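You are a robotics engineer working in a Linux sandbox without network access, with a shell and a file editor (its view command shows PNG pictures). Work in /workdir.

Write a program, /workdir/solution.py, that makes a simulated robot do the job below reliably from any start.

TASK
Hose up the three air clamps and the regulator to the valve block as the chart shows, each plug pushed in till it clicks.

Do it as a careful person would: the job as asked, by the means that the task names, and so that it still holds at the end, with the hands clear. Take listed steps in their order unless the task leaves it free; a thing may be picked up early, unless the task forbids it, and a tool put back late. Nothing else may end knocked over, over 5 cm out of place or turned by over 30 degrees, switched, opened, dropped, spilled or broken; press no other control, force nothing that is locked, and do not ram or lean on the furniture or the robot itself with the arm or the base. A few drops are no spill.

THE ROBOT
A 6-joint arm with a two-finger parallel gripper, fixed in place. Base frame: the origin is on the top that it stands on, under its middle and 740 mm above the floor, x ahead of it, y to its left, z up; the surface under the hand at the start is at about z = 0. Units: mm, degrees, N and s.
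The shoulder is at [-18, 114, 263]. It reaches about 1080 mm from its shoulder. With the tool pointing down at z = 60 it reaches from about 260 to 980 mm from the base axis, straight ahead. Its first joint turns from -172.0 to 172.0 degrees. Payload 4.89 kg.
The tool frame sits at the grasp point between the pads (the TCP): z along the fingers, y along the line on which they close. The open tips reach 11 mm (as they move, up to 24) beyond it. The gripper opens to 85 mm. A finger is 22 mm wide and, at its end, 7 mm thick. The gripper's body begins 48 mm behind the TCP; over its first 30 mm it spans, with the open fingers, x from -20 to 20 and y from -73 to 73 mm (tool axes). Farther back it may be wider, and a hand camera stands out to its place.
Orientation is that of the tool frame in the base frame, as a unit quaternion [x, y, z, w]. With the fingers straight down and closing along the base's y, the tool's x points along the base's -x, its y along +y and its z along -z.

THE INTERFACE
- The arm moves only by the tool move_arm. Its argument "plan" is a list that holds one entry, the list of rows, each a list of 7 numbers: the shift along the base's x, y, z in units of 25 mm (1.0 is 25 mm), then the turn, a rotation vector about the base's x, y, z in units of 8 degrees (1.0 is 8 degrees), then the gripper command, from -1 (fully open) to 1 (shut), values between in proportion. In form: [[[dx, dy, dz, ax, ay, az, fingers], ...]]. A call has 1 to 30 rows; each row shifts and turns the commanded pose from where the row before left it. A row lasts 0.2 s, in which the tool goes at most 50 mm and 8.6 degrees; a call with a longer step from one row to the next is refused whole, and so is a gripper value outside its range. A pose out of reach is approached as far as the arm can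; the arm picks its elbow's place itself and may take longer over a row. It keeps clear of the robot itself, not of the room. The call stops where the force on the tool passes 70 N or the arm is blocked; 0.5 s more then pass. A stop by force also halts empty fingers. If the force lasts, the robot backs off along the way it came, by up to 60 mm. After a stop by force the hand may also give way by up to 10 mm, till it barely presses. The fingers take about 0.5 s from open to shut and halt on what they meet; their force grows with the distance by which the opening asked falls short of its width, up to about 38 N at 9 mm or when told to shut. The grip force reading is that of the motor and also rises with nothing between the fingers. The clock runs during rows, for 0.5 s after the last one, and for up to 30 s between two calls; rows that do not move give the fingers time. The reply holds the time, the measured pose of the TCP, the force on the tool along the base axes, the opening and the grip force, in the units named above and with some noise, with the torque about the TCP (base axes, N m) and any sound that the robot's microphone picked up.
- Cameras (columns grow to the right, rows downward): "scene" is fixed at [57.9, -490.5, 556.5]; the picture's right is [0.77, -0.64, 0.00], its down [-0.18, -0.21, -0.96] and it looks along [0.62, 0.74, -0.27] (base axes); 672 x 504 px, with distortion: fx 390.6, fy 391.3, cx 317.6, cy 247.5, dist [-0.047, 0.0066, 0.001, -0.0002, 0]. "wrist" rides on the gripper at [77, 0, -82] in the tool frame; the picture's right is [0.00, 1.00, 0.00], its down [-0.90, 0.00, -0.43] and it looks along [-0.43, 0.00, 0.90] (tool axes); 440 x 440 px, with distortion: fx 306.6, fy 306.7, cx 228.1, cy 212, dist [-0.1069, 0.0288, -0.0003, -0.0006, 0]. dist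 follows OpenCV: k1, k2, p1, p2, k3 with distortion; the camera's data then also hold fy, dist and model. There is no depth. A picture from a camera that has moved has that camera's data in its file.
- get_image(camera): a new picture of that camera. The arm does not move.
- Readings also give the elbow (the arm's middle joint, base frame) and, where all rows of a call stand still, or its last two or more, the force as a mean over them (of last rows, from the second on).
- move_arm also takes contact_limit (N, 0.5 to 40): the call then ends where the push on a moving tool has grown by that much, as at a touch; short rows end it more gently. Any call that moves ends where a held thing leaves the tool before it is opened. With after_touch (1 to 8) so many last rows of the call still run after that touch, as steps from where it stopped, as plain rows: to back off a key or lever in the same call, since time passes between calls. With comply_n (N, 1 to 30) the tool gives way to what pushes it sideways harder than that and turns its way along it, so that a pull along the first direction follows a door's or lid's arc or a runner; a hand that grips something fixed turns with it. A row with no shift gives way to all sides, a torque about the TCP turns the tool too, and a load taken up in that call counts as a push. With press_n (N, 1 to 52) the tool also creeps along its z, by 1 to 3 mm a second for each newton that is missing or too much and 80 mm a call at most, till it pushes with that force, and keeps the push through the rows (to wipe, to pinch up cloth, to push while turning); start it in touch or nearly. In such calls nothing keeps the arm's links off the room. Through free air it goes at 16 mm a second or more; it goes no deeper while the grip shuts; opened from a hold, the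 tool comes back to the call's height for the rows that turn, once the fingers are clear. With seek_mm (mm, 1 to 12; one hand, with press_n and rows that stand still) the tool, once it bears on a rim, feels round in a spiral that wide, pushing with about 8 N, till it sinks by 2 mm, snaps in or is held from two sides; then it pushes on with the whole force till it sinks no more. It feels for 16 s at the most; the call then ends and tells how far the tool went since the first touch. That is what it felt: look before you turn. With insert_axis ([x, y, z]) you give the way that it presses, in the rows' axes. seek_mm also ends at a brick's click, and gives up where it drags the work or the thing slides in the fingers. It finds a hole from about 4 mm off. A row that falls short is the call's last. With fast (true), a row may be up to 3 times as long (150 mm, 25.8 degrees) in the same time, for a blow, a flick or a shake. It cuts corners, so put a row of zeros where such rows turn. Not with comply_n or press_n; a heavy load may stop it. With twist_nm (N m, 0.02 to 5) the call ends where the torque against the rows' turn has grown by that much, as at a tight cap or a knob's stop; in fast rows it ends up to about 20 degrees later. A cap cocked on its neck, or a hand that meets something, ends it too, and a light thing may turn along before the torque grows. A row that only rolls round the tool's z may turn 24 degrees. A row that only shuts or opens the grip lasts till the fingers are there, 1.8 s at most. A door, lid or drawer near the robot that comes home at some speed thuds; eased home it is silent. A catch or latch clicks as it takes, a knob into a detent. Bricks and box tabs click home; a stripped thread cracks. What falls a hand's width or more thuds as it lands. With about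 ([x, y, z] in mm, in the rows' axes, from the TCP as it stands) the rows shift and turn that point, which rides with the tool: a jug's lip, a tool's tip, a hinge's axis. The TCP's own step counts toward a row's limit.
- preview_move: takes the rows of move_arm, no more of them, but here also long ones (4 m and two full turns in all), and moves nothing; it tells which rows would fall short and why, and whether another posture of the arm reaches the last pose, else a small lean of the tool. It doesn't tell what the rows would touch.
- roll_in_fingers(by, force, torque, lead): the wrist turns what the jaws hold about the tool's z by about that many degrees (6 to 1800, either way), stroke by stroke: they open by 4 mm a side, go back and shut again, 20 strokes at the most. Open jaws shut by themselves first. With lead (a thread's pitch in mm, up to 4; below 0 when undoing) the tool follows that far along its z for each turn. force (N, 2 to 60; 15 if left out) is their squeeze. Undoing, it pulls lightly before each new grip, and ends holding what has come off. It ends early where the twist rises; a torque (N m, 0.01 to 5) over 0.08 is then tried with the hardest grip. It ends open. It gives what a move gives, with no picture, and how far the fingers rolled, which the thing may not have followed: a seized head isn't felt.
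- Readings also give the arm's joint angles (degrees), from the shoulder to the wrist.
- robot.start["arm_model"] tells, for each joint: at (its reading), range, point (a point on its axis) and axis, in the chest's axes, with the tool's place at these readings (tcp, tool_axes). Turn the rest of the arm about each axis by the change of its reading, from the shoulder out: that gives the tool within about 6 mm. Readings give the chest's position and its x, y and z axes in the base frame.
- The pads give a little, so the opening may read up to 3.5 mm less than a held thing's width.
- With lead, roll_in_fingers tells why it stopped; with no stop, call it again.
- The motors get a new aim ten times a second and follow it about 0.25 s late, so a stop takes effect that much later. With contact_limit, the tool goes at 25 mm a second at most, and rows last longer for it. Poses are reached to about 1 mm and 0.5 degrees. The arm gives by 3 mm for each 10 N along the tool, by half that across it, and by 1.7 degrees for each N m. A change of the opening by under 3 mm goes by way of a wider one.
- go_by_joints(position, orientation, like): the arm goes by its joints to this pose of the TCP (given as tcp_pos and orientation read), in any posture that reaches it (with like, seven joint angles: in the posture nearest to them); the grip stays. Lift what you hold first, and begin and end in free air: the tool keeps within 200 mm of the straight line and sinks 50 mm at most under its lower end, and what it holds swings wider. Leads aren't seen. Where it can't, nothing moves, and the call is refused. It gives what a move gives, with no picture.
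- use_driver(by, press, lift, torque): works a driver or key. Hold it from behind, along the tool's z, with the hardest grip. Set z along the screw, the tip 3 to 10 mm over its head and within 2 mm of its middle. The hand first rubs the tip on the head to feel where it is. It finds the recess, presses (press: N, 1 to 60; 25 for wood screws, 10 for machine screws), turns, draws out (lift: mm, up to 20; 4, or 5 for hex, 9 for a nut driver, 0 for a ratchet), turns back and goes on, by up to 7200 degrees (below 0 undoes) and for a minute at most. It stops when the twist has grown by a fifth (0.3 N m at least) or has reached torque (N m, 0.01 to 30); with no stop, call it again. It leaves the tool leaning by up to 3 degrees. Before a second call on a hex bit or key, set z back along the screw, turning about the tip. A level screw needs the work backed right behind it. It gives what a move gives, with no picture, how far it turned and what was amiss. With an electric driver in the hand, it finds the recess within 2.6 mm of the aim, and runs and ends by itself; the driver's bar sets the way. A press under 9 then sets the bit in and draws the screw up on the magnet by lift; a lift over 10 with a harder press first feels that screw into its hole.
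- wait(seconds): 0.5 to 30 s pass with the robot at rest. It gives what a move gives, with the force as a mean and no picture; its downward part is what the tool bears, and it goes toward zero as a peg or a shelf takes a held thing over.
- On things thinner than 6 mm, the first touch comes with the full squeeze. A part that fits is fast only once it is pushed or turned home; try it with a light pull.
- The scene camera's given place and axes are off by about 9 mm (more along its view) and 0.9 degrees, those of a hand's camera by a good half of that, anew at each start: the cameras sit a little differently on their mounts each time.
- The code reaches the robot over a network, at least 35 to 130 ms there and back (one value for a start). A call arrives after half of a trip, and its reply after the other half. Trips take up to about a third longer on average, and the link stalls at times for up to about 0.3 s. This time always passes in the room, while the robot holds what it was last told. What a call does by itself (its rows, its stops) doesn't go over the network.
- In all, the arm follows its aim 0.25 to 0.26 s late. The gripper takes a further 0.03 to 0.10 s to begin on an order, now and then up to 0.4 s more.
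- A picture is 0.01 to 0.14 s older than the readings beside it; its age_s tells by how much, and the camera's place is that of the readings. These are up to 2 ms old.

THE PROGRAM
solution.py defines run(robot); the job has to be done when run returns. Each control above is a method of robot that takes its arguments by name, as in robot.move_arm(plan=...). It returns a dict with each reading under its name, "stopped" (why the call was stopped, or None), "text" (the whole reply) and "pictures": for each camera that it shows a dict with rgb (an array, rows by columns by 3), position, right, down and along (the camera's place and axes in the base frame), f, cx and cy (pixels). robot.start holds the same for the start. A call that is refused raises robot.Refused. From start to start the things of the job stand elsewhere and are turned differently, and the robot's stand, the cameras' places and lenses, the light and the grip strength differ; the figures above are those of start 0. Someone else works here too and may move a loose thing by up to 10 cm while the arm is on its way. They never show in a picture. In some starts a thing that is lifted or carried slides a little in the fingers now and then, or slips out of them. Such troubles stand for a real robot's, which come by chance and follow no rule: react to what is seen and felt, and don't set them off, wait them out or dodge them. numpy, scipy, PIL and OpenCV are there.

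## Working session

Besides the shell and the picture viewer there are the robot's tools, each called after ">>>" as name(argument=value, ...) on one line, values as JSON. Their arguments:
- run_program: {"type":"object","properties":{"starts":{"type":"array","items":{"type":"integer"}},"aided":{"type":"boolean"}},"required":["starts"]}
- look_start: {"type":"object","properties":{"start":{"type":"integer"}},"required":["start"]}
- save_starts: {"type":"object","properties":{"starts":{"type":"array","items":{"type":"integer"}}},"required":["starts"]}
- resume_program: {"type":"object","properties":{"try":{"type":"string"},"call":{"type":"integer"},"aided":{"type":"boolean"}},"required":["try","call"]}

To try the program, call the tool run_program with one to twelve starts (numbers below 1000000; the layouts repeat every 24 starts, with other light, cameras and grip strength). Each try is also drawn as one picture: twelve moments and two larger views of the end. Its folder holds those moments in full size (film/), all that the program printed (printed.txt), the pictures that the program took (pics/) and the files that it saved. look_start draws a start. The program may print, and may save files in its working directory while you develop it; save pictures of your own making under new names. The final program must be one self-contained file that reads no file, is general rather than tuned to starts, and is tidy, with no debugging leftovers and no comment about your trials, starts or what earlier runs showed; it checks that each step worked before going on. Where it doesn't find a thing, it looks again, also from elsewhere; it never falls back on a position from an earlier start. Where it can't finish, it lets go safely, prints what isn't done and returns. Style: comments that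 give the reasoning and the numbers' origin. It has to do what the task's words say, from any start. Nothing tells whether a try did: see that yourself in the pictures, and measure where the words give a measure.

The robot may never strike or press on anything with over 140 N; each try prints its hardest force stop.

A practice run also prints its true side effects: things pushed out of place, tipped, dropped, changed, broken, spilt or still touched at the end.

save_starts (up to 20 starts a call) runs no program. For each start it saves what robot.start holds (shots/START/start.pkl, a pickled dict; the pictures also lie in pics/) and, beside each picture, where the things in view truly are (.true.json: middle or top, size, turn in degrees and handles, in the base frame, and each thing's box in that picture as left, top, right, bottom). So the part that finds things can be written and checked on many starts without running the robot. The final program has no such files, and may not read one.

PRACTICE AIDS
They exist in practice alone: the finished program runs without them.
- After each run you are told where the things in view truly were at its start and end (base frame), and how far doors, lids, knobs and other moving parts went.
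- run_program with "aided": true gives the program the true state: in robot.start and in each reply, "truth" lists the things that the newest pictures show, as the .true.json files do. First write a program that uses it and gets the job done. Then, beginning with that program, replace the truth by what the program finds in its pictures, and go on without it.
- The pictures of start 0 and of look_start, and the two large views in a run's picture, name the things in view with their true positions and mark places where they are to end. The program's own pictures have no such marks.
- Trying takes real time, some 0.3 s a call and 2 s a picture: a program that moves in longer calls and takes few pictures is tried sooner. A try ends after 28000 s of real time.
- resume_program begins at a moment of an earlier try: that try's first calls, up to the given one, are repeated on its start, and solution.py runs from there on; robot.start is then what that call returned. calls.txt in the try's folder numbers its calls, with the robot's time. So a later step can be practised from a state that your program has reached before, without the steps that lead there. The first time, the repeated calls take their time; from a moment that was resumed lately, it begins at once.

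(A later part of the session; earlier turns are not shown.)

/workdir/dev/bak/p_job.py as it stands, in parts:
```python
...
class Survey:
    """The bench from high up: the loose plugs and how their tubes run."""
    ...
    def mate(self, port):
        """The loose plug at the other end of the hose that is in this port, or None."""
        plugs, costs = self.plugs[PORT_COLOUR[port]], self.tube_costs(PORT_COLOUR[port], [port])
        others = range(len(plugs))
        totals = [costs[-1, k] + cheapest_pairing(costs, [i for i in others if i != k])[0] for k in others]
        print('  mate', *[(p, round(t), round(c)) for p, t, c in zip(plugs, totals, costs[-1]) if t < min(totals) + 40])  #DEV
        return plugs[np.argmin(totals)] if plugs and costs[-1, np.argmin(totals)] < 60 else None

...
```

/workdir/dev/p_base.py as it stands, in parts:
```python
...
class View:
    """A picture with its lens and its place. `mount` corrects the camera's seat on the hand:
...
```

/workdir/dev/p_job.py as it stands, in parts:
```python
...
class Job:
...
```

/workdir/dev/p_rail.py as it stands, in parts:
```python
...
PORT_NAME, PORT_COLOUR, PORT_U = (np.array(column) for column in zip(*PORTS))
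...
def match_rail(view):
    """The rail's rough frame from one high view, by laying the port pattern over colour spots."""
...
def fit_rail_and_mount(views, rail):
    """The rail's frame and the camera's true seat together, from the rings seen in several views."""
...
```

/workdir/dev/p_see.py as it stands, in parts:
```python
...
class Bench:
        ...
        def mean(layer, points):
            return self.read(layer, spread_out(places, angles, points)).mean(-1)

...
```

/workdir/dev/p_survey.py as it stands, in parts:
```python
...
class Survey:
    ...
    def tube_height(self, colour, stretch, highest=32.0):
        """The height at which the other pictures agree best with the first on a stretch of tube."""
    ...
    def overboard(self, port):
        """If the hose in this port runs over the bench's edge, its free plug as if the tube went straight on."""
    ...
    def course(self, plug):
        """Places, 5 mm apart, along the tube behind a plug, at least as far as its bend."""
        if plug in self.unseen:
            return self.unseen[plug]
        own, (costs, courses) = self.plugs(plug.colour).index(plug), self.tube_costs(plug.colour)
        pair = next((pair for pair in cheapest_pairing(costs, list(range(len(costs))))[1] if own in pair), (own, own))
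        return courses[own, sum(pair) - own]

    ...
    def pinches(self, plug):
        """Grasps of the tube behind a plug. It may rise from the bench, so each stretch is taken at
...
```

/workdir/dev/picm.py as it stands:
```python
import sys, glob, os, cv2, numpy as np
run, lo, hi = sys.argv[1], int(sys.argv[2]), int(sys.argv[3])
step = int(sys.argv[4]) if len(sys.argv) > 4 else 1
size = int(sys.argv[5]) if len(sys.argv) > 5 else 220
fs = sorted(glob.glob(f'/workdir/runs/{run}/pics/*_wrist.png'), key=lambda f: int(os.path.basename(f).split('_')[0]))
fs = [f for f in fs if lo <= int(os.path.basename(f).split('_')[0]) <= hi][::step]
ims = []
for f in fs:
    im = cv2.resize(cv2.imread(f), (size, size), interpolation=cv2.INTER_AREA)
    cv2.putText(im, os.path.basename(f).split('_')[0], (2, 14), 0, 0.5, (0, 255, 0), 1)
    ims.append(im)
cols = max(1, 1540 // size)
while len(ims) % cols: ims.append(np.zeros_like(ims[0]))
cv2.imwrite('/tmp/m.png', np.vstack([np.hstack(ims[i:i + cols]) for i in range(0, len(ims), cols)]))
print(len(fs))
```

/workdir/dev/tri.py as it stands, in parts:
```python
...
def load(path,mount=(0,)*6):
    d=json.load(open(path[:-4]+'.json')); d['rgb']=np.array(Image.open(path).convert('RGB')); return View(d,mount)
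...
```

```bash
cd /workdir; cat dev/p_see.py dev/p_grasp.py | cut -c1-220; sed -n 262,300p dev/p_job.py
```

```text
from p_setup import *  #DEV


def read_diagram(view, rail, strength):
    """Pairs of port indices that the chart's diagram joins in lines of at least this strength, or None.

    The diagram has the ports in the rail's order and gives each hose a level run of its own,
    so the runs' ends, counted from the left, are the ports.
    """
    # The chart leans back by 25 degrees from an edge 200 mm behind the ports and 180 mm up.
    us, slope = np.arange(-190, 420), np.arange(330, 40, -1)[:, None]
    sheet = rail.at(us, 200 + slope * np.sin(np.radians(25)), 180 + slope * np.cos(np.radians(25)))
    ends = []
    for colour, tint in view.tints.items():
        inked = cv2.dilate((view.sample(tint, sheet) > strength).astype(np.uint8), np.ones((3, 1)))
        # Coloured fringes of the lettering are short, lines that cross cut gaps of up to 10 mm into
        # a run, and the legend's swatches are 25 mm long.
        for step, length in [(cv2.MORPH_OPEN, 11), (cv2.MORPH_CLOSE, 21), (cv2.MORPH_OPEN, 61)]:
            inked = cv2.morphologyEx(inked, step, np.ones((1, length)))
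        for left, top, width, height, _ in cv2.connectedComponentsWithStats(inked)[2][1:]:
            if height < 16 and left > 0:
                ends += [(left, top, colour), (left + width, top, colour)]
    ends.sort()
    if [colour for _, _, colour in ends] != list(PORT_COLOUR):
        return None
    pairs = [(i, j) for j in range(len(ends)) for i in range(j) if ends[i][1:] == ends[j][1:]]
    return sorted(pairs) if 2 * len(pairs) == len(PORTS) else None


def read_chart(arm, rail):
    """The pairs of ports that are to be joined. The whole diagram is in view from 180 mm back on."""
    for u, n, z, lean in [(110, -180, 470, 90), (110, -230, 480, 85), (90, -200, 440, 90), (110, -190, 420, 80),
                          (80, -240, 430, 85), (150, -200, 400, 100), (100, -170, 520, 80)]:
        pose = camera_pose(rail.at(u, n, z), rail.yaw, lean)
        if arm.reaches(pose):
            arm.go(pose, opening=85, rest=1)
            view = arm.look()
            for strength in (0.45, 0.6, 0.35, 0.75):
                pairs = read_diagram(view, rail, strength)
                if pairs:
                    return pairs
    raise GiveUp("the chart could not be read")


# A plug, measured along its axis from the middle of its hexagonal body (mm).
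HEX_HALF_LENGTH, HEX_HALF_WIDTH, STEM_TIP, TUBE_START = 14.0, 8.5, 29.0, -21.0
AXIS_HEIGHT = 7.4  # of a plug that lies on a flat
TUBE_LENGTH, TUBE_RADIUS = 422.0, 4.0


def flat(degrees):
    """Unit vectors on the bench (u, n) for headings counted from n towards -u, as yaw counts."""
    return np.stack([-np.sin(np.radians(degrees)), np.cos(np.radians(degrees))], -1)


def patch(along, across):
    return np.array([(a, b) for a in along for b in across], float)


def spread_out(places, angles, points):
    """Points given as (along, across) for things at these places and headings."""
    ahead, right = flat(np.asarray(angles))[..., None, :], flat(np.asarray(angles) - 90)[..., None, :]
    return np.asarray(places)[..., None, :] + points[:, :1] * ahead + points[:, 1:] * right


class Plug:
    def __init__(self, colour, place, angle, height=AXIS_HEIGHT, score=1.0):
        self.colour, self.place, self.angle = colour, np.array(place, float), wrap(angle)
        self.height, self.score = height, score

    def at(self, along, across=0.0):
        return self.place + along * flat(self.angle) + across * flat(self.angle - 90)

    def __repr__(self):  #DEV
        return f"{self.colour[0]}({self.place[0]:.0f},{self.place[1]:.0f},{self.angle:.0f}{'' if self.height == AXIS_HEIGHT else f',z{self.height:.0f}'}|{self.score:.2f})"  #DEV


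class Bench:
    """Pictures laid flat at one height, one cell a millimetre, in (u, n).

    Of three pictures from different places the middle value is kept. That shows what lies at this
    height and drops the hoses that hang above it, since they shift from picture to picture.
    """

    BODY = patch(np.linspace(-12, 12, 9), np.linspace(-6.5, 6.5, 5))
    ENDS = patch((-18, -17, 17, 18), np.linspace(-7, 7, 5))
    FLANKS = patch(np.linspace(-10, 10, 5), (-11.5, 11.5))
    TUBE = patch(np.linspace(-36, -24, 5), (-1, 1))
    STEM = patch(np.linspace(21, 33, 5), (-1, 1))

    def __init__(self, rail, views, height=AXIS_HEIGHT):
        self.view = views[0]  #DEV
        self.rail, self.height, self.eye = rail, height, rail.local(views[0].at)
        rim = rail.local(views[0].on_plane([(0, 0), (439, 0), (0, 439), (439, 439)], rail.at(0, 0, height)))[:, :2]
        self.corner = np.maximum(rim.min(0), (-480, -440)).round()
        far = np.maximum(np.minimum(rim.max(0), (700, 20)), self.corner + 50)
        us, ns = np.arange(self.corner[0], far[0]), np.arange(self.corner[1], far[1])
        maps = [view.project(rail.at(us, ns[:, None], height)).astype(np.float32) for view in views]
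        layers = []
        for view, pixels in zip(views, maps):
            tint = {colour: cv2.remap(tint, pixels, None, cv2.INTER_LINEAR) for colour, tint in view.tints.items()}
            # The rail's base plate is blue too. Its lip stands 10 mm out and is far darker than a hose.
            bright = cv2.remap(view.rgb.max(2), pixels, None, cv2.INTER_LINEAR)
            tint["blue"][(ns[:, None] > -14) & (bright < 1.15 * np.median(view.rgb.max(2)))] = 0
            layers.append([tint[colour] for colour in COLOURS])
        # Where blue meets yellow the blur leaves a grey seam, which is closed here.
        covered = [cv2.morphologyEx(np.max(layer, 0), cv2.MORPH_CLOSE, np.ones((5, 5))) for layer in layers]
        self.any, self.always = np.median(covered, 0), np.min(covered, 0)
        # What is covered in every picture may have any colour that shows there in one of them.
        self.tint = dict(zip(COLOURS, np.maximum(np.median(layers, 0), 0.8 * np.max(layers, 0) * self.always)))
        self.first = np.max(layers[0], 0)  # everything in the first picture, at whatever height
        self.lying = np.max(layers, 1).min(0)
        # The open fingers fill the lower corners, give or take the camera's seat.
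        clear = np.ones(views[0].rgb.shape[:2], np.float32)
        clear[235:, :160] = clear[235:, 300:] = clear[390:] = 0
        self.seen = cv2.remap(clear, maps[0], None, cv2.INTER_LINEAR)

    def read(self, layer, points):
        cells = (np.asarray(points) - self.corner).astype(np.float32)
        values = cv2.remap(layer, cells.reshape(-1, cells.shape[-2], 2), None, cv2.INTER_LINEAR)
        return values.reshape(cells.shape[:-1])

    def in_line(self, places, height, new_height):
        """Where the first picture's lines of sight through places at one height pass another."""
        return self.eye[:2] + (places - self.eye[:2]) * (self.eye[2] - new_height) / (self.eye[2] - height)

    def plug_scores(self, colour, places, angles):
        """How like a plug the picture is there: a filled body, cut off at both ends by bare metal,
        with tube behind it and none ahead. Where another hose hides the body it counts half."""
        own = self.tint[colour]

        def mean(layer, points):
            return self.read(layer, spread_out(places, angles, points)).mean(-1)

        return (0.5 * mean(own, self.BODY) + 0.5 * mean(self.any, self.BODY) - 0.5 * mean(own, self.ENDS)
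                - 0.15 * mean(own, self.FLANKS) + 0.2 * (mean(own, self.TUBE) - mean(own, self.STEM) - 1))

    def refine(self, plug, steps=(2, 1, 0.5, 0.25)):
        offsets = np.array([(u, n, a) for u in (-1, 0, 1) for n in (-1, 0, 1) for a in (-3, 0, 3)], float)
        state = np.r_[plug.place, plug.angle]
        for step in np.repeat(steps, 3):
            trials = state + step * offsets
            scores = self.plug_scores(plug.colour, trials[:, :2], trials[:, 2])
            state = trials[scores.argmax()]
        return Plug(plug.colour, state[:2], state[2], self.height, scores.max())

    def plugs(self, colour, near=None):
        """The plugs of this colour at this height, or only those round a given place. Half hidden
        ones score 0.7 or more, tubes that cross 0.65 at most."""
        thick = (cv2.blur(self.any, (13, 13)) > 0.7) & (cv2.blur(self.tint[colour], (13, 13)) > 0.5)
        places = np.argwhere(thick[::3, ::3])[:, ::-1] * 3 + self.corner
        places = places[(places[:, 1] < -18) & (near is None or np.linalg.norm(places - near, axis=1) < 16)]
        if not len(places):
            return []
        angles = np.arange(0, 360, 12.0)
        scores = np.array([self.plug_scores(colour, places, np.full(len(places), angle)) for angle in angles])
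        found, best = [], scores.max(0)
        while best.max() > 0.45:
            k = best.argmax()
            plug = self.refine(Plug(colour, places[k], angles[scores[:, k].argmax()]))
            best[np.linalg.norm(places - places[k], axis=1) < 12] = 0
            if plug.score > 0.68 and all(np.linalg.norm(plug.place - other.place) > 14 for other in found):
                found.append(plug)
        return found

    def sharpness(self, plug):
        """The share of the plug's outline that all pictures fill: near 1 only at its true height."""
        outline = patch(np.linspace(-13, 13, 9), np.linspace(-7.5, 7.5, 9))
        return self.read(self.always, spread_out(plug.place, plug.angle, outline)).mean()

    def body_length(self, plug):
        return self.read(self.tint[plug.colour], spread_out(plug.place, plug.angle, patch(range(-19, 20), (-3, 0, 3)))).sum() / 3

    def yoked(self, plug):
        """Whether a tube runs right across the plug's front. The rail's blue plate reads 0.76 at most."""
        front = spread_out(plug.place, plug.angle, patch(range(6, 28, 2), (-15, -13, -11, 0, 11, 13, 15)))
        return any(self.read(tint, front).reshape(-1, 7).max(0).min() > 0.87 for tint in self.tint.values())

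    def follow(self, colour, start, angle, reach=TUBE_LENGTH / 2 + 50):
        """Ways from a tube's end to a little past its middle: for each 5 mm step of a beam search,
        the places, headings, costs and parents.

        Bare bench costs much, a stretch hidden by another hose or a finger little. The hoses keep
        their U, so a bend is dear in a leg and cheap in the middle. Its cost has a cap, since a
        loop that stands on edge looks like a hairpin.
        """
        own = cv2.blur(self.tint[colour], (3, 3))
        gain = 2 * own + (1 - own) * np.maximum(1.6 * self.any, 1.2 * (1 - self.seen))
        turns = np.array([-75, -45, -26, -15, -8, -3, 0, 3, 8, 15, 26, 45, 75.0])
        places = spread_out(start, angle, patch([0], (-4, -2, 0, 2, 4)))
        angles, costs, steps = np.full(5, float(angle)), np.zeros(5), []
        for length in np.arange(5, reach, 5):
            bend = (turns / 16) ** 2 if length < TUBE_LENGTH / 2 - 45 else (turns / 40) ** 2
            new_angles = angles[:, None] + turns
            new_places = places[:, None] + 5 * flat(new_angles)
            new_costs = (costs[:, None] + np.minimum(bend, 2 + abs(turns) / 20) + 2 - self.read(gain, new_places)).ravel()
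            new_angles, new_places = new_angles.ravel(), new_places.reshape(-1, 2)
            order = np.argsort(new_costs)[:3000]
            cells = np.c_[new_places[order] // 2.5, new_angles[order] % 360 // 12] @ [1e7, 1e3, 1]
            keep = order[np.sort(np.unique(cells, return_index=True)[1])][:600]
            places, angles, costs = new_places[keep], new_angles[keep], new_costs[keep]
            steps.append((places, angles, costs, keep // len(turns)))
        return steps


def way_to(steps, last, index):
    """Places, 5 mm apart, along the followed way that ends in this state."""
    way = []
    for places, _, _, parents in steps[last::-1]:
        way.insert(0, places[index])
        index = parents[index]
    return np.array(way)


def join(one, other):
    """Cost and course of the best tube of the right length made of two followed halves."""
    middle = int(TUBE_LENGTH / 10)
    near = range(middle - 9, len(other))
    # With the root of its cost as a further coordinate, the nearest state is the cheapest to join.
    states = np.vstack([np.c_[other[k][0] / 3, -3 * flat(other[k][1]),
                              np.sqrt(other[k][2] + ((5 * (middle + k + 2) - TUBE_LENGTH) / 14) ** 2)] for k in near])
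    origins = [(k, i) for k in near for i in range(len(other[k][0]))]
    places, angles, costs, _ = one[middle]
    gaps, partners = cKDTree(states).query(np.c_[places / 3, 3 * flat(angles), 0 * costs])
    best = np.argmin(costs + gaps ** 2)
    return costs[best] + gaps[best] ** 2, np.vstack([way_to(one, middle, best), way_to(other, *origins[partners[best]])[::-1]])


def cheapest_pairing(costs, left):
    """Total cost and pairs of the best pairing. An end may stay single (its mate is out of sight)
    at about the cost of a tube that is badly hidden."""
    if not left:
        return 0.0, []
    first, rest = left[0], left[1:]
    total, pairs = cheapest_pairing(costs, rest)
    options = [(total + 20, pairs)]
    for mate in rest:
        total, pairs = cheapest_pairing(costs, [k for k in rest if k != mate])
        options.append((total + costs[first, mate], pairs + [(first, mate)]))
    return min(options)
from p_see import *  #DEV

# The edge of the shut fingertips that is lowest when the hand leans (tool frame), and their size.
FINGER_CORNER = np.array([-11.0, 0.0, 23.7])
FINGER_WIDTH, FINGER_THICKNESS = 22.0, 7.0
WEDGE_OPENINGS = (11, 17, 23)  # from just over a plug's top flat (8.5) to clear of its corners (17)
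HOVER, SKIM = 70.0, 20.0  # heights of that edge: over the hanging hoses (54), over lying plugs (17)
WIDEST_HEADING = 135.0  # from facing the rail; beyond it the shorter way back could wind the wrist to its stop


def gripper_hull(opening):
    """Points all over the fingers, their linkage, the body, the wrist and the camera (tool frame)."""
    points = []
    for back in np.r_[0:140:6, 165:320:30]:
        # Outline from the data sheet and the hand camera's view of the fingers.
        stations = [0, 20, 38, 50, 72, 95, 110, 140]
        outer = np.interp(back, stations, np.r_[opening / 2 + np.array([7, 9, 18, 32]), 55 + opening / 5, 66, 45, 45])
        half = np.interp(back, stations, [11, 11, 12, 14, 18, 20, 38, 45])
        for y in np.linspace(opening / 2 * (back < 50), outer, int(outer / 7) + 1):
            points += [(x, side * y, FINGER_CORNER[2] - back) for x in (-half, 0, half) for side in (-1, 1)]
    return np.vstack([points, CAMERA_AT + np.array(list(product((-15, 15), (-20, 0, 20), (-15, 15))))])


def room(rail, plugged, pose, opening):
    """Least distance (mm) from the gripper to the rail and to the plugs that are in it."""
    u, n, z = rail.local(pose[0] + pose[1].apply(gripper_hull(opening))).T
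    # Front and top of the base plate, the blocks, the valves and the clamps, from their pictures.
    gaps = [np.maximum(front - n, z - top).min() for front, top in [(-10, 8), (0, 90), (5, 130), (20, 220)]]
    for port in plugged:
        # The first 10 mm of tube behind the ferrule hardly give either.
        gaps.append(np.hypot(np.hypot(u - PORT_U[port], z - PORT_HEIGHT), np.minimum(n + 38, 0)).min() - HEX_HALF_WIDTH)
    return min(gaps)


@dataclass
class Grasp:
    """A way to take a plug. The fingers' lowest edge comes down at `place`, the hand heads along
    `angle`. Offsets from there: at `entry` it passes the hanging hoses, at `back` it starts its
    last descent (getting there shut), and at `way_out` it takes the plug up past them."""

    rail: Rail
    plug: Plug
    part: str  # "body", "stem" or "tube"; the last two only serve to lay it elsewhere
    cost: float
    place: np.ndarray
    angle: float
    lean: float
    opening: float
    forward: float = 0.0  # along the plug and its tube, from where it is held for plugging in
    tight: bool = False  # the fingers first have to wedge a neighbour aside
    raised: float = 0.0  # of what is gripped, over where it would lie on the bench
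    roll: float = 0.0
    flipped: bool = False  # the hand heads away from the plug
    entry: np.ndarray = field(default_factory=lambda: np.zeros(2))
    back: np.ndarray = field(default_factory=lambda: np.zeros(2))
    way_out: np.ndarray = field(default_factory=lambda: np.zeros(2))
    final: bool = False  # good enough to plug in with
    height: float = 0.0  # of the lowest edge over the bench when the fingers shut

    def pose(self, height, offset=0.0, place=None, angle=None):
        place, angle = self.place if place is None else place, self.angle if angle is None else angle
        turn = Rotation.from_rotvec(self.roll * heading(self.rail.yaw + angle), degrees=True) * hand(self.rail.yaw + angle, self.lean)
        lower_finger = (self.opening / 2 + FINGER_THICKNESS) * np.sin(np.radians(abs(self.roll)))
        return self.rail.at(*(place + offset), height + lower_finger) - turn.apply(FINGER_CORNER), turn

    def likeness(self, other):
        """1 for the same grasp of the same plug, a half for another of the same part, else 0."""
        apart = abs(self.forward - other.forward)
        if np.linalg.norm(self.plug.place - other.plug.place) > 20 or self.part != other.part or apart > 60:
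            return 0
        same = self.tight == other.tight and apart < 15 * (self.part == "tube") + 3 and abs(wrap(self.angle - other.angle)) < 8
        return 1 if same else 0.5

    def __repr__(self):  #DEV
        return f"[{self.part}{'!' * self.tight} a{(self.place-self.plug.place)@flat(self.plug.angle):.0f} l{self.lean} y{self.angle-self.plug.angle:.0f} r{self.roll} o{self.opening:.0f}{' z%d' % self.raised if self.raise


def grip_offset(lean):
    """Where the fingers' lowest edge goes along a plug, so that their front edge stays 4 mm behind
    the body's front and cannot meet the port before the plug clicks."""
    return HEX_HALF_LENGTH - 4 - FINGER_WIDTH * np.cos(np.radians(lean))


def footprint(along, lean, across):
    """What a finger covers within 13 mm of the bench, where it would meet a plug or a tube on a tube."""
    slope = np.tan(np.radians(max(lean, 1)))
    return patch(np.linspace(along - 13 * slope - 1, along + min(FINGER_WIDTH * np.cos(np.radians(lean)), 13 / slope) + 1, 9), across)


def fit_fingers(bench, taken, centre, angle, along, lean, half):
    """Place, opening and play of fingers that stand round something `half` wide at `centre` and
    clear of what is `taken`, or None."""
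    across, free = np.arange(half + 2.5, half + 15, 0.5), []
    for side in (-1, 1):
        hit = bench.read(taken, spread_out(centre, angle, footprint(along, lean, side * across))).reshape(-1, len(across)).max(0) > 0.45
        free.append((across[hit.argmax()] if hit.any() else across[-1]) - FINGER_THICKNESS - 1)
    if min(free) < half + 1:
        return None
    return centre + along * flat(angle) + (free[1] - free[0]) / 2 * flat(angle - 90), sum(free), min(free) - half


def handles(rail, bench, plug):
    """The grasps for which the fingers fit round the plug."""
    lying = cv2.blur(bench.lying, (3, 3))
    for lean, forward in product((45, 35, 25, 10, 0, -15), (0, -6, 7, 14)):
        along, cost = grip_offset(max(lean, 25)) + forward, abs(lean - 45) / 12 + abs(forward) / 10
        blocked = bench.read(lying, spread_out(plug.place, plug.angle, footprint(along, lean, (-17, -14, -11, 11, 14, 17)))).mean()
        yield Grasp(rail, plug, "body", cost + 4 + 25 * blocked, plug.at(along), plug.angle, lean, WEDGE_OPENINGS[-1], forward, True)
        for skew in (0, -10, 10, -20, 20, -30, 30):
            half = HEX_HALF_WIDTH * np.cos(np.radians(skew)) + HEX_HALF_LENGTH * abs(np.sin(np.radians(skew)))
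            fit = fit_fingers(bench, lying, plug.place, plug.angle + skew, along, lean, half)
            if fit:
                yield Grasp(rail, plug, "body", cost + (skew / 12) ** 2 + (6.5 - fit[2]) / 3, fit[0], plug.angle + skew, lean, fit[1], forward)
    fit = fit_fingers(bench, lying, plug.place, plug.angle, HEX_HALF_LENGTH + 2, 0, TUBE_RADIUS)
    if fit:
        yield Grasp(rail, plug, "stem", 9 + (6.5 - fit[2]) / 3, fit[0], plug.angle, 0, fit[1])


def depth_under(span, places):
    """How far (mm) places on the bench lie inside the V in which a hose hangs between two ports.
    Seen from above, its legs turn inwards 55 mm from the face and meet at 205 mm."""
    left, right = PORT_U[list(span)]
    u, n = np.moveaxis(np.asarray(places, float), -1, 0)
    return (right - left) / 2 * np.minimum((n + 205) / 150, 1) - abs(u - (left + right) / 2)


def hanging(bench, outward=0):
    """A test of how much hanging hose lies over an outline at given places and heading.
    With `outward` (1 or -1) the outline is also to be on that side of any hose near by."""
    aloft = cv2.blur(bench.first * (1 - cv2.dilate(bench.lying, np.ones((5, 5)))), (3, 3))
    if outward:
        aloft = cv2.dilate(aloft, np.ones((1, 46)), anchor=(0 if outward > 0 else 45, 0))

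    def test(places, angle, outline):
        points = spread_out(places, np.full(len(places), angle), outline)
        return bench.read(aloft, bench.in_line(points, PORT_HEIGHT, bench.height)).max(-1) > 0.4

    return test


def fingertips(grasp, opening):
    half = opening / 2 + FINGER_THICKNESS + 1.5
    return patch(np.linspace(-4, FINGER_WIDTH * np.cos(np.radians(grasp.lean)) + 5, 9), np.linspace(-half, half, 13))


def find_way_out(grasp, in_the_way):
    """The nearest offset at which the held plug rises clear of the hanging hoses and to which the
    fingers get without pushing one along. A hose that it lifted would be dragged to the port."""
    steps = patch(range(-60, 21, 4), range(-60, 61, 4))
    steps = steps[np.argsort(np.linalg.norm(steps, axis=1))]
    steps = steps[~in_the_way(grasp.plug.place + grasp.entry + steps, grasp.plug.angle, patch(range(-9, 34, 3), range(-9, 10, 3)))]
    for share in (1, 0.75, 0.5, 0.25):
        if len(steps):
            steps = steps[~in_the_way(grasp.place + grasp.entry + share * steps, grasp.angle, fingertips(grasp, 0))]
    return grasp.entry + (steps[0] if len(steps) else 0)


def find_way_in(grasp, plugged, in_the_way):
    """The grasp with a way down to it that meets neither the rail nor a hanging hose, or None."""
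    def clear(heights, offset, opening):
        return all(room(grasp.rail, plugged, grasp.pose(grasp.raised + height, offset), opening) > 0.5 for height in heights)

    if not clear((1, 10, SKIM), 0, grasp.opening):
        # Along their own length the fingers get in under the plugs that are in the rail.
        back = -SKIM * np.tan(np.radians(grasp.lean)) * flat(grasp.angle)
        if grasp.tight or not all(clear([1 + share * SKIM], share * back, grasp.opening) for share in (0, 0.5, 1)):
            return None
        grasp = replace(grasp, back=back, entry=back, cost=grasp.cost + 1)
    upwards = np.arange(SKIM, HOVER + 1 - grasp.raised, 10)
    over = grasp.raised > 20 or not in_the_way((grasp.place + grasp.back)[None], grasp.angle, fingertips(grasp, grasp.opening))[0]
    if over and clear(upwards, grasp.back, grasp.opening):
        return grasp
    offsets = patch(range(-40, 21, 4), range(-56, 57, 4))
    offsets = spread_out(grasp.back, grasp.angle, offsets[np.argsort(np.linalg.norm(offsets, axis=1))][1:])
    for offset in offsets[~in_the_way(grasp.place + offsets, grasp.angle, fingertips(grasp, 0))][:60]:
        if clear(upwards, offset, 0):
            return replace(grasp, entry=offset, cost=grasp.cost + 1 + np.linalg.norm(offset - grasp.back) / 20)
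    return None


def best_grasp(arm, plugged, grasps, spoilt, in_the_way, serves=lambda grasp: True):
    """The cheapest of the grasps that serve and can be carried out, or None. Those like earlier ones that
    came to nothing (`spoilt`) cost more."""
    best, grasps = None, [grasp for grasp in grasps if abs(wrap(grasp.angle)) < WIDEST_HEADING]
    for grasp in grasps:
        grasp.cost += 4 * (not grasp.final) + 4 * sum(grasp.likeness(other) for other in spoilt)
    for grasp in sorted(grasps, key=lambda each: each.cost):
        if best and grasp.cost >= best.cost:
            break
        if room(grasp.rail, plugged, grasp.pose(grasp.raised + 1), grasp.opening) > 0.5 and arm.reaches(grasp.pose(grasp.raised), grasp.pose(HOVER), bent=15):
            grasp = find_way_in(grasp, plugged, in_the_way)
            if grasp and not (best and best.cost < grasp.cost) and arm.reaches(grasp.pose(HOVER, grasp.entry), bent=12) and serves(grasp):
                best = grasp
    return best


def plan_grasp(arm, plugged, bench, plug, leans, spoilt, keep_out, outward, draped):
    """The best grasp of the plug itself, or None. `leans` are those with which its port can be
    reached, `keep_out` the spans that it had better not be lifted from, since its hose would then
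    hook round theirs. If its tube is `draped` over other hoses, only its nose is on the bench."""
    raised, grasps = max(plug.height - AXIS_HEIGHT, 7 * draped), []
    for grasp, roll in product(list(handles(bench.rail, bench, plug)), (0, -6, -12)):
        on_body = grasp.part == "body"
        if on_body or not roll:
            final = on_body and not (roll or grasp.forward) and raised <= 14 and grasp.lean in leans
            depth = max([depth_under(span, grasp.place) for span in keep_out], default=0)
            grasps.append(replace(grasp, raised=raised, roll=roll, final=final, cost=grasp.cost - roll / 3 + np.clip(depth / 4, 0, 10)))
    depth = max([depth_under(span, plug.place) for span in keep_out], default=-np.inf)
    for side in [outward] * int(-30 < depth < 35) + [0]:
        in_the_way = hanging(bench, side)
        best = best_grasp(arm, plugged, [replace(grasp) for grasp in grasps], spoilt, in_the_way)
        if best:
            way_out = find_way_out(best, in_the_way)
            return replace(best, way_out=way_out if arm.reaches(best.pose(HOVER, way_out), bent=8) else best.entry)
    return None
            arm.go(pose(-3), step=1.5, contact_limit=15)
            arm.relax(-UP)
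            arm.fingers(0, 4)
        grasp.height, width = self.height_of(grasp), arm.reply["opening"]
        # The body is 17 mm across its corners and 15 across its flats; stem and tube are 8.
        held = low and (13.5 < width < 20 if grasp.part == "body" else 3.5 < width < 15)
        grasp.final = grasp.final and abs(grasp.height) < 3 and width < 18.2
        print("  pick", grasp.plug, grasp, f"h{grasp.height:.1f} f{np.linalg.norm(f):.0f} w{width}", '' if held else 'MISS', '' if grasp.final else 'move')  #DEV
        if held:
            arm.go(pose(SKIM + max(raised, grasp.height), grasp.back), step=5, contact_limit=PULL_LIMIT)
            return self.holding(grasp)
        note('miss', arm.look())  #DEV
        self.spoilt.append(grasp)
        if low:
            arm.fingers(max(grasp.opening, width + 5))
        if down and grasp.entry.any():
            clear = max(SKIM + raised, grasp.height)
            arm.go(pose(clear, grasp.back), pose(clear, grasp.entry), step=5, contact_limit=PULL_LIMIT)
        return False

    def lift(self, grasp):
        """Take the held plug up past the hanging hoses, and out from under the plugged ones."""
        way_out = grasp.way_out
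        if any(abs(PORT_U[port] - grasp.plug.at(20)[0]) < 35 for port in self.plugged):
            way_out = way_out - [0, max(0, grasp.plug.at(STEM_TIP)[1] + way_out[1] + 42)]
        return self.arm.go(*(grasp.pose(self.floor + height, way_out) for height in (SKIM + 4, CARRY)), step=5, contact_limit=PULL_LIMIT)

    def resting_places(self, errand, survey, grasp=None):
        """Places, headings and costs for a plug that is to lie in the open, and to go to its port
        from there without twisting its hose or hooking it round another."""
        plug, hose, side = errand.plug, errand.hose, np.sign(errand.port - errand.other())
        by_tube, draped = grasp and grasp.part == "tube", grasp and grasp.raised and survey.draped(plug)
        places = np.maximum(plug.place, (-260, -200)) + patch(range(-240, 241, 8), range(-120, 121, 8))
        places = places[(places[:, 1] < -45) & (places[:, 1] > -200) & (places[:, 0] > -260)]
        costs = np.linalg.norm(places - plug.place, axis=1) / 100 + np.maximum(places[:, 0] - 420, 0) / 15
        if hose is None:
            # The plugged leg runs straight back for 235 mm; the free one swings round its end.
            leg = places - (PORT_U[errand.other()], -235)
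            angles = np.degrees(np.arctan2(-leg[:, 0], leg[:, 1]))
```

```bash
cd /workdir; cat dev/p_rail.py | head -70; ls runs/041_start563/pics | grep wrist.png | sed 's/_wrist.png//' | sort -n | awk '$1>840 && $1<930' | tr '\n' ' '; ls shots | head -40 | tr '\n' ' '; cat dev/wrapper.py
```

```text
from p_arm import *  #DEV

# The ports from left to right, with their ring colour and their place along the rail (mm from P),
# as triangulated with the hand camera. All lie in one upright face.
PORTS = [("REGULATOR OUT", "red", -187), ("GREEN CLOSE", "blue", -105), ("GREEN OPEN", "yellow", -69),
         ("P", "red", 0), ("1A", "blue", 36), ("1B", "yellow", 72), ("2A", "blue", 108),
         ("2B", "yellow", 144), ("3A", "blue", 180), ("3B", "yellow", 216),
         ("ORANGE CLOSE", "blue", 285), ("ORANGE OPEN", "yellow", 321),
         ("WHITE CLOSE", "blue", 385), ("WHITE OPEN", "yellow", 421)]
PORT_NAME, PORT_COLOUR, PORT_U = (np.array(column) for column in zip(*PORTS))
PORT_HEIGHT = 50.0
RING_RADIUS = 12.0


class Rail:
    """Frame of the rail: u along the ports, n into them, z up; origin on the bench under port P."""

    def __init__(self, x, y, z, yaw):
        self.values = np.array([x, y, z, yaw], float)
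        self.origin, self.yaw = self.values[:3], yaw
        self.u, self.n = heading(yaw - 90), heading(yaw)

    def at(self, u, n, z):
        u, n, z = (np.asarray(v, float)[..., None] for v in (u, n, z))
        return self.origin + u * self.u + n * self.n + z * UP

    def local(self, points):
        return (np.asarray(points) - self.origin) @ np.c_[self.u, self.n, UP]

    def port(self, index):
        return self.at(PORT_U[index], 0, PORT_HEIGHT)


def match_rail(view):
    """The rail's rough frame from one high view, by laying the port pattern over colour spots."""
    spots = {}
    for colour, tint in view.tints.items():
        solid = (tint > 0.5) & (view.rgb.max(2) > 70)
        _, _, stats, middles = cv2.connectedComponentsWithStats(solid.astype(np.uint8))
        small = (stats[:, cv2.CC_STAT_AREA] > 12) & (stats[:, 2:4].max(1) < 32)
        spots[colour] = view.on_plane(middles[small], PORT_HEIGHT * UP) if small.any() else np.zeros((0, 3))

    def matches(rail, within):
        found = []
        for index, colour in enumerate(PORT_COLOUR):
            gaps = np.linalg.norm(spots[colour] - rail.port(index), axis=1)
            if len(gaps) and gaps.min() < within:
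                found.append((index, spots[colour][gaps.argmin()]))
        return found

    best, best_count = None, 6
    for blue in spots["blue"]:
        for yellow in spots["yellow"]:
            if abs(np.linalg.norm(yellow - blue) - 36) > 5:
                continue
            yaw = bearing(yellow - blue) + 90
            for u in PORT_U[PORT_COLOUR == "blue"]:
                rail = Rail(*(blue - u * heading(yaw - 90))[:2], 0, yaw)
                for within in (12, 10, 7):
                    found = matches(rail, within)
                    if len(found) < 3:
                        break
                    us, points = PORT_U[[i for i, _ in found]], np.array([p for _, p in found])
                    way = bearing((us - us.mean()) @ points)
                    rail = Rail(*(points.mean(0) - us.mean() * heading(way))[:2], 0, way + 90)
                if len(found) > best_count:
                    best, best_count = rail, len(found)
    return best


849 851 853 869 871 873 875 877 879 881 883 885 899 907 921 923 925 927 929 0 1 10 11 12 13 14 15 16 17 18 19 2 20 21 22 23 28 3 5 6 7 8 9 import sys, io, traceback, contextlib, importlib; sys.path.insert(0,'/workdir/dev')
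import p_job, resume
def run(robot):
    name=open('/workdir/dev/current.txt').read().strip()
    with open('out.txt','w',buffering=1) as f, contextlib.redirect_stdout(f):
        try: importlib.import_module(name).run(resume.Counting(robot))
        except Exception: traceback.print_exc(file=f)
        p_job.save()
    print(open('out.txt').read().splitlines()[-1])
```

```bash
cd /workdir; cmp solution.py dev/bak/solution_041.py && echo same; ls dev; ls runs | tail -14; cat dev/resume.py; cat dev/current.txt; sed -n 70,110p dev/p_rail.py
```

```text
same
__pycache__
ba0.py
bak
brief.py
build.py
col.py
current.txt
data.py
ev.py
head.txt
kin.py
l1.txt
l2.txt
lib0.py
m1.png
m2.png
mont.py
p_arm.py
p_base.py
p_grasp.py
p_job.py
p_kin.py
p_rail.py
p_see.py
p_setup.py
p_survey.py
picm.py
resume.py
resume.txt
sub.py
t1.py
t_af.py
t_after.py
t_all.py
t_chart.py
t_comb.py
t_dbl.py
t_depth.py
t_det.py
t_gap.py
t_hid.py
t_lay.py
t_layouts.py
t_legs.py
t_len.py
t_lev.py
t_lookdown.py
t_nose.py
t_pin.py
t_push.py
t_push2.py
t_push3.py
t_r3.py
t_reach.py
t_reach2.py
t_seat.py
t_see.py
t_sing.py
t_slant.py
t_sm2.py
t_smoke.py
t_sv.py
t_trace.py
t_tw.py
t_unx.py
t_why.py
tops.py
tri.py
wrapper.py
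x_af.py
x_comb.py
x_go.py
x_lift.py
x_seek.py
z.png
zoom.py
040_start536
040_start542
041_start552
041_start553
041_start554
041_start555
041_start556
041_start557
041_start558
041_start559
041_start560
041_start561
041_start562
041_start563
"""Dev only: build a Job in the middle of an earlier try."""
import pickle, glob, types
from p_job import *
import p_job
class Counting:
    def __init__(self, robot, n=0):
        self._r, self.n = robot, n
        self.start, self.Refused = dict(robot.start), robot.Refused
    def __getattr__(self, name):
        f = getattr(self._r, name)
        def call(**k):
            self.n += 1; p_job.LOG['calls'] = self.n
            return f(**k)
        return call
def job_at(robot, run, plugged=None, call=None, opening=None):
    l = pickle.load(open(glob.glob(f'/workdir/runs/{run}*/log.pkl')[0], 'rb'))
    base = l.get('start') or pickle.load(open(sorted(glob.glob('/workdir/shots/*/start.pkl'))[0], 'rb'))
    for k in ('arm_model', 'chest position'): robot.start[k] = base[k]
    job = Job.__new__(Job)
    job.arm = Arm(robot); job.arm.mount = l['mount']; job.rail = l['rail']
    if opening is not None: job.arm.grip = 1 - 2 * opening / 85
    job.spans = [(0,3),(1,6),(2,7),(4,10),(5,11),(8,12),(9,13)]
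    job.floor = 1.0; job.spoilt = []; job.balked = []; job.refused = []; job.laid = []; job.swung = []
    if call is not None:
        st = [s for s in l['states'] if s[0] <= call][-1]; plugged = st[1]; job.floor = st[2]
    job.plugged = set(plugged); job.clicked = set(plugged); job.core = [(4,10),(5,11)]; job.centre = PORT_U[[4,10,5,11]].mean()
    p_job.LOG.update(rail=job.rail, mount=job.arm.mount, start=dict(base, pictures=None))
    return job
p_job

def find_rings(view, rail, slack):
    """Pixels of the middles of the whole port rings in view, by port index."""
    us, zs = np.arange(-220, 460, 0.5), np.arange(10, 90, 0.5)
    face = rail.at(us[None, :], 0, zs[:, None])
    outside = ~view.sees(face, 2)
    found = {}
    for colour, tint in view.tints.items():
        labels, _ = ndimage.label(ndimage.binary_fill_holes(view.sample(tint, face) > 0.5))
        for label, box in enumerate(ndimage.find_objects(labels), 1):
            rows, cols = np.nonzero(labels[box] == label)
            if len(rows) < 500 or ndimage.binary_dilation(labels == label)[outside].any():
                continue
            u, z = us[cols + box[1].start], zs[rows + box[0].start]
            # An even disc spreads by half its radius in every direction.
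            radii = 2 * np.sqrt(np.linalg.eigvalsh(np.cov(u, z)))
            index = np.argmin(abs(PORT_U - u.mean()) + 1000 * (PORT_COLOUR != colour))
            if np.all(abs(radii / RING_RADIUS - 1) < slack) and abs(PORT_U[index] - u.mean()) < 18:
                found[index] = view.project(rail.at(u.mean(), 0, z.mean()))
    return found


def fit_rail_and_mount(views, rail):
    """The rail's frame and the camera's true seat together, from the rings seen in several views."""
    mount = np.zeros(6)
    for slack in (0.3, 0.1):
        rings = [find_rings(view, rail, slack) for view in views]
        if sum(len(found) > 1 for found in rings) < 4:
            return None

        def misses(x):
            errors = [x[4:] / [8, 8, 8, 1, 1, 1] * 0.3]  # the seat is told to about 5 mm and half a degree
            for view, found in zip(views, rings):
                view.seat(x[4:])
                if found:
                    errors.append((view.project(Rail(*x[:4]).port(list(found))) - list(found.values())).ravel())
            return np.concatenate(errors)

        fit = least_squares(misses, np.r_[rail.values, mount], loss="soft_l1", f_scale=0.5)
        rail, mount, error = Rail(*fit.x[:4]), fit.x[4:], np.median(abs(misses(fit.x)))
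    return (rail, mount) if error < 0.8 else None
```

```bash
cd /workdir/dev; cat > frompics.py <<'E'
import glob, os, json, pickle, types
from PIL import Image
from p_job import *
def pics(run):
    fs = sorted(glob.glob(f'/workdir/runs/{run}/pics/*_wrist.png'), key=lambda f: int(os.path.basename(f).split('_')[0]))
    return {int(os.path.basename(f).split('_')[0]): f for f in fs}
def view(f, mount=np.zeros(6)):
    return View(dict(json.load(open(f[:-3] + 'json')), rgb=np.array(Image.open(f).convert('RGB'))), mount)
def setup(run):
    P = pics(run); ks = sorted(P)
    rail = match_rail(view(P[ks[1]]))
    rail, mount = fit_rail_and_mount([view(P[k]) for k in ks[2:8]], rail)
    return P, rail, mount
def job(run, layout):
    P, rail, mount = setup(run)
    start = pickle.load(open(f'/workdir/shots/{layout}/start.pkl', 'rb'))
    j = Job(types.SimpleNamespace(start=start)); j.rail, j.arm.mount = rail, mount
    j.spans = [(0,3),(1,6),(2,7),(4,10),(5,11),(8,12),(9,13)]; j.core = [(4,10),(5,11)]; j.centre = PORT_U[[4,10,5,11]].mean()
    return P, j
E
cat > t_563.py <<'E'
from frompics import *
P, j = job('041_start563', 11)
print(j.rail.values, j.arm.mount)
j.plugged = set(range(1, 14))
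ks = [k for k in sorted(P) if 921 <= k <= 976]
for i in range(0, len(ks) - 2, 3):
    s = Survey(j.rail, [view(P[k], j.arm.mount) for k in ks[i:i + 3][::-1]]); s.tethers = [3]
    print(ks[i], s.mate(3))
    plug = s.overboard(3)
    if plug:
        c = s.course(plug)
        print(plug, len(c), [(k, c[k].round().tolist(), s.tube_height('red', c[k-4:k+2], 60.)) for k in range(22, 46, 2)])
        print(list(s.pinches(plug)))
E
python3 t_563.py; python3 picm.py 041_start563 849 925 1 380
```

```text
[ 4.42110492e+02 -5.95298481e+01 -3.82667514e-01  8.99941742e+01] [-0.86033053 -7.04457653  4.7918231   0.18209561 -0.10408201  0.22709007]
  mate 60
921 (None, 0)
  overboard 2 62
r(-62,-452,158|1.00) 85 [(22, [-15.0, -333.0], np.float64(0.0)), (24, [-10.0, -324.0], np.float64(0.0)), (26, [-6.0, -315.0], np.float64(22.0)), (28, [-0.0, -306.0], np.float64(39.0)), (30, [2.0, -297.0], np.float64(47.0)), (32, [5.0, -287.0], np.float64(54.0)), (34, [7.0, -277.0], np.float64(59.0)), (36, [9.0, -268.0], np.float64(59.0)), (38, [11.0, -258.0], np.float64(59.0)), (40, [12.0, -248.0], np.float64(59.0)), (42, [13.0, -238.0], np.float64(59.0)), (44, [14.0, -228.0], np.float64(59.0))]
[[tube a-136 l10 y-364 r0.0 o26 e[0. 0.] c0.0], [tube a-114 l10 y-184 r0.0 o26 e[0. 0.] c4.0], [tube a-136 l35 y-364 r0.0 o26 e[0. 0.] c0.0], [tube a-151 l10 y-367 r0.0 o26 z10 e[0. 0.] c2.8], [tube a-129 l10 y-187 r0.0 o26 z10 e[0. 0.] c6.8], [tube a-151 l35 y-367 r0.0 o26 z10 e[0. 0.] c2.8]]
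  mate 60
927 (None, 0)
  overboard 1 61
r(-40,-462,168|1.00) 85 [(22, [-13.0, -334.0], np.float64(0.0)), (24, [-11.0, -327.0], np.float64(0.0)), (26, [-9.0, -317.0], np.float64(16.0)), (28, [-7.0, -307.0], np.float64(38.0)), (30, [-5.0, -297.0], np.float64(47.0)), (32, [-3.0, -288.0], np.float64(54.0)), (34, [-1.0, -278.0], np.float64(59.0)), (36, [1.0, -268.0], np.float64(59.0)), (38, [2.0, -258.0], np.float64(59.0)), (40, [3.0, -248.0], np.float64(59.0)), (42, [4.0, -238.0], np.float64(59.0)), (44, [4.0, -228.0], np.float64(59.0))]
[[tube a-135 l10 y-360 r0.0 o26 e[0. 0.] c0.0], [tube a-113 l10 y-180 r0.0 o26 e[0. 0.] c4.0], [tube a-135 l35 y-360 r0.0 o26 e[0. 0.] c0.0], [tube a-151 l10 y-360 r0.0 o26 z4 e[0. 0.] c2.0], [tube a-129 l10 y-180 r0.0 o26 z4 e[0. 0.] c6.0], [tube a-151 l35 y-360 r0.0 o26 z4 e[0. 0.] c2.0]]
  mate 60
933 (None, 0)
  overboard 2 63
r(-79,-437,148|1.00) 85 [(22, [-11.0, -328.0], np.float64(4.0)), (24, [-6.0, -320.0], np.float64(14.0)), (26, [0.0, -312.0], np.float64(29.0)), (28, [6.0, -304.0], np.float64(42.0)), (30, [12.0, -296.0], np.float64(49.0)), (32, [16.0, -287.0], np.float64(56.0)), (34, [18.0, -277.0], np.float64(59.0)), (36, [21.0, -267.0], np.float64(59.0)), (38, [23.0, -257.0], np.float64(59.0)), (40, [25.0, -248.0], np.float64(59.0)), (42, [26.0, -238.0], np.float64(59.0)), (44, [26.0, -228.0], np.float64(59.0))]
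[[tube a-139 l10 y-363 r0.0 o26 z2 e[0. 0.] c1.8], [tube a-117 l10 y-183 r0.0 o26 z2 e[0. 0.] c5.8], [tube a-139 l35 y-363 r0.0 o26 z2 e[0. 0.] c1.8], [tube a-150 l10 y-363 r0.0 o26 z17 e[0. 0.] c3.6], [tube a-128 l10 y-183 r0.0 o26 z17 e[0. 0.] c7.6], [tube a-150 l35 y-363 r0.0 o26 z17 e[0. 0.] c3.6]]
  mate 60
939 (None, 0)
  overboard 2 62
r(-62,-451,158|1.00) 85 [(22, [-14.0, -332.0], np.float64(0.0)), (24, [-9.0, -324.0], np.float64(6.0)), (26, [-5.0, -315.0], np.float64(26.0)), (28, [-0.0, -306.0], np.float64(39.0)), (30, [3.0, -296.0], np.float64(48.0)), (32, [6.0, -287.0], np.float64(54.0)), (34, [9.0, -277.0], np.float64(59.0)), (36, [11.0, -268.0], np.float64(59.0)), (38, [13.0, -258.0], np.float64(59.0)), (40, [14.0, -248.0], np.float64(59.0)), (42, [15.0, -238.0], np.float64(59.0)), (44, [15.0, -228.0], np.float64(59.0))]
[[tube a-138 l10 y-363 r0.0 o26 e[0. 0.] c0.8], [tube a-116 l10 y-183 r0.0 o26 e[0. 0.] c4.8], [tube a-138 l35 y-363 r0.0 o26 e[0. 0.] c0.8], [tube a-152 l10 y-365 r0.0 o26 z14 e[0. 0.] c3.2], [tube a-130 l10 y-185 r0.0 o26 z14 e[0. 0.] c7.2], [tube a-152 l35 y-365 r0.0 o26 z14 e[0. 0.] c3.2]]
  mate 60
945 (None, 0)
  overboard 1 61
r(-40,-462,168|1.00) 85 [(22, [-13.0, -334.0], np.float64(0.0)), (24, [-11.0, -327.0], np.float64(0.0)), (26, [-9.0, -317.0], np.float64(18.0)), (28, [-7.0, -307.0], np.float64(37.0)), (30, [-5.0, -297.0], np.float64(47.0)), (32, [-3.0, -288.0], np.float64(54.0)), (34, [-1.0, -278.0], np.float64(59.0)), (36, [1.0, -268.0], np.float64(59.0)), (38, [2.0, -258.0], np.float64(59.0)), (40, [3.0, -248.0], np.float64(59.0)), (42, [3.0, -238.0], np.float64(59.0)), (44, [4.0, -228.0], np.float64(59.0))]
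[[tube a-152 l10 y-360 r0.0 o26 z6 e[0. 0.] c2.2], [tube a-130 l10 y-180 r0.0 o26 z6 e[0. 0.] c6.2], [tube a-152 l35 y-360 r0.0 o26 z6 e[0. 0.] c2.2]]
  mate 60
951 (None, 0)
  overboard 2 63
r(-78,-438,149|1.00) 85 [(22, [-12.0, -329.0], np.float64(2.0)), (24, [-5.0, -321.0], np.float64(15.0)), (26, [-0.0, -312.0], np.float64(27.0)), (28, [5.0, -304.0], np.float64(42.0)), (30, [10.0, -295.0], np.float64(49.0)), (32, [14.0, -286.0], np.float64(56.0)), (34, [18.0, -277.0], np.float64(59.0)), (36, [22.0, -268.0], np.float64(59.0)), (38, [24.0, -258.0], np.float64(59.0)), (40, [24.0, -248.0], np.float64(59.0)), (42, [25.0, -238.0], np.float64(59.0)), (44, [25.0, -228.0], np.float64(59.0))]
[[tube a-139 l10 y-365 r0.0 o26 z3 e[0. 0.] c1.9], [tube a-117 l10 y-185 r0.0 o26 z3 e[0. 0.] c5.9], [tube a-139 l35 y-365 r0.0 o26 z3 e[0. 0.] c1.9], [tube a-150 l10 y-363 r0.0 o26 z15 e[0. 0.] c3.4], [tube a-128 l10 y-183 r0.0 o26 z15 e[0. 0.] c7.4], [tube a-150 l35 y-363 r0.0 o26 z15 e[0. 0.] c3.4]]
  mate 60
957 (None, 0)
  overboard 1 62
r(-63,-451,158|1.00) 85 [(22, [-14.0, -333.0], np.float64(0.0)), (24, [-9.0, -324.0], np.float64(6.0)), (26, [-5.0, -315.0], np.float64(25.0)), (28, [-0.0, -306.0], np.float64(38.0)), (30, [3.0, -297.0], np.float64(48.0)), (32, [6.0, -287.0], np.float64(54.0)), (34, [9.0, -278.0], np.float64(59.0)), (36, [11.0, -268.0], np.float64(59.0)), (38, [12.0, -258.0], np.float64(59.0)), (40, [13.0, -248.0], np.float64(59.0)), (42, [14.0, -238.0], np.float64(59.0)), (44, [14.0, -228.0], np.float64(59.0))]
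[[tube a-138 l10 y-364 r0.0 o26 e[0. 0.] c0.8], [tube a-116 l10 y-184 r0.0 o26 e[0. 0.] c4.8], [tube a-138 l35 y-364 r0.0 o26 e[0. 0.] c0.8], [tube a-152 l10 y-365 r0.0 o26 z13 e[0. 0.] c3.1], [tube a-130 l10 y-185 r0.0 o26 z13 e[0. 0.] c7.1], [tube a-152 l35 y-365 r0.0 o26 z13 e[0. 0.] c3.1]]
  mate 60
963 (None, 0)
  overboard 1 61
r(-40,-462,168|1.00) 85 [(22, [-13.0, -334.0], np.float64(0.0)), (24, [-11.0, -327.0], np.float64(0.0)), (26, [-8.0, -317.0], np.float64(17.0)), (28, [-6.0, -307.0], np.float64(37.0)), (30, [-4.0, -298.0], np.float64(46.0)), (32, [-2.0, -288.0], np.float64(53.0)), (34, [-0.0, -278.0], np.float64(59.0)), (36, [1.0, -268.0], np.float64(59.0)), (38, [2.0, -258.0], np.float64(59.0)), (40, [3.0, -248.0], np.float64(59.0)), (42, [4.0, -238.0], np.float64(59.0)), (44, [4.0, -228.0], np.float64(59.0))]
[[tube a-135 l10 y-361 r0.0 o26 e[0. 0.] c0.0], [tube a-113 l10 y-181 r0.0 o26 e[0. 0.] c4.0], [tube a-135 l35 y-361 r0.0 o26 e[0. 0.] c0.0], [tube a-151 l10 y-362 r0.0 o26 z5 e[0. 0.] c2.1], [tube a-129 l10 y-182 r0.0 o26 z5 e[0. 0.] c6.1], [tube a-151 l35 y-362 r0.0 o26 z5 e[0. 0.] c2.1]]
  mate 60
970 (None, 0)
  overboard 2 63
r(-80,-435,148|1.00) 85 [(22, [-11.0, -327.0], np.float64(4.0)), (24, [-5.0, -319.0], np.float64(16.0)), (26, [1.0, -311.0], np.float64(31.0)), (28, [7.0, -303.0], np.float64(43.0)), (30, [11.0, -294.0], np.float64(50.0)), (32, [15.0, -285.0], np.float64(57.0)), (34, [20.0, -276.0], np.float64(59.0)), (36, [23.0, -267.0], np.float64(59.0)), (38, [24.0, -257.0], np.float64(59.0)), (40, [25.0, -247.0], np.float64(59.0)), (42, [25.0, -237.0], np.float64(59.0)), (44, [25.0, -227.0], np.float64(59.0))]
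[[tube a-128 l10 y-362 r0.0 o26 e[0. 0.] c0.5], [tube a-106 l10 y-182 r0.0 o26 e[0. 0.] c4.5], [tube a-128 l35 y-362 r0.0 o26 e[0. 0.] c0.5], [tube a-139 l10 y-364 r0.0 o26 z4 e[0. 0.] c2.0], [tube a-117 l10 y-184 r0.0 o26 z4 e[0. 0.] c6.0], [tube a-139 l35 y-364 r0.0 o26 z4 e[0. 0.] c2.0], [tube a-150 l10 y-365 r0.0 o26 z19 e[0. 0.] c3.9], [tube a-128 l10 y-185 r0.0 o26 z19 e[0. 0.] c7.9], [tube a-150 l35 y-365 r0.0 o26 z19 e[0. 0.] c3.9]]
17
```

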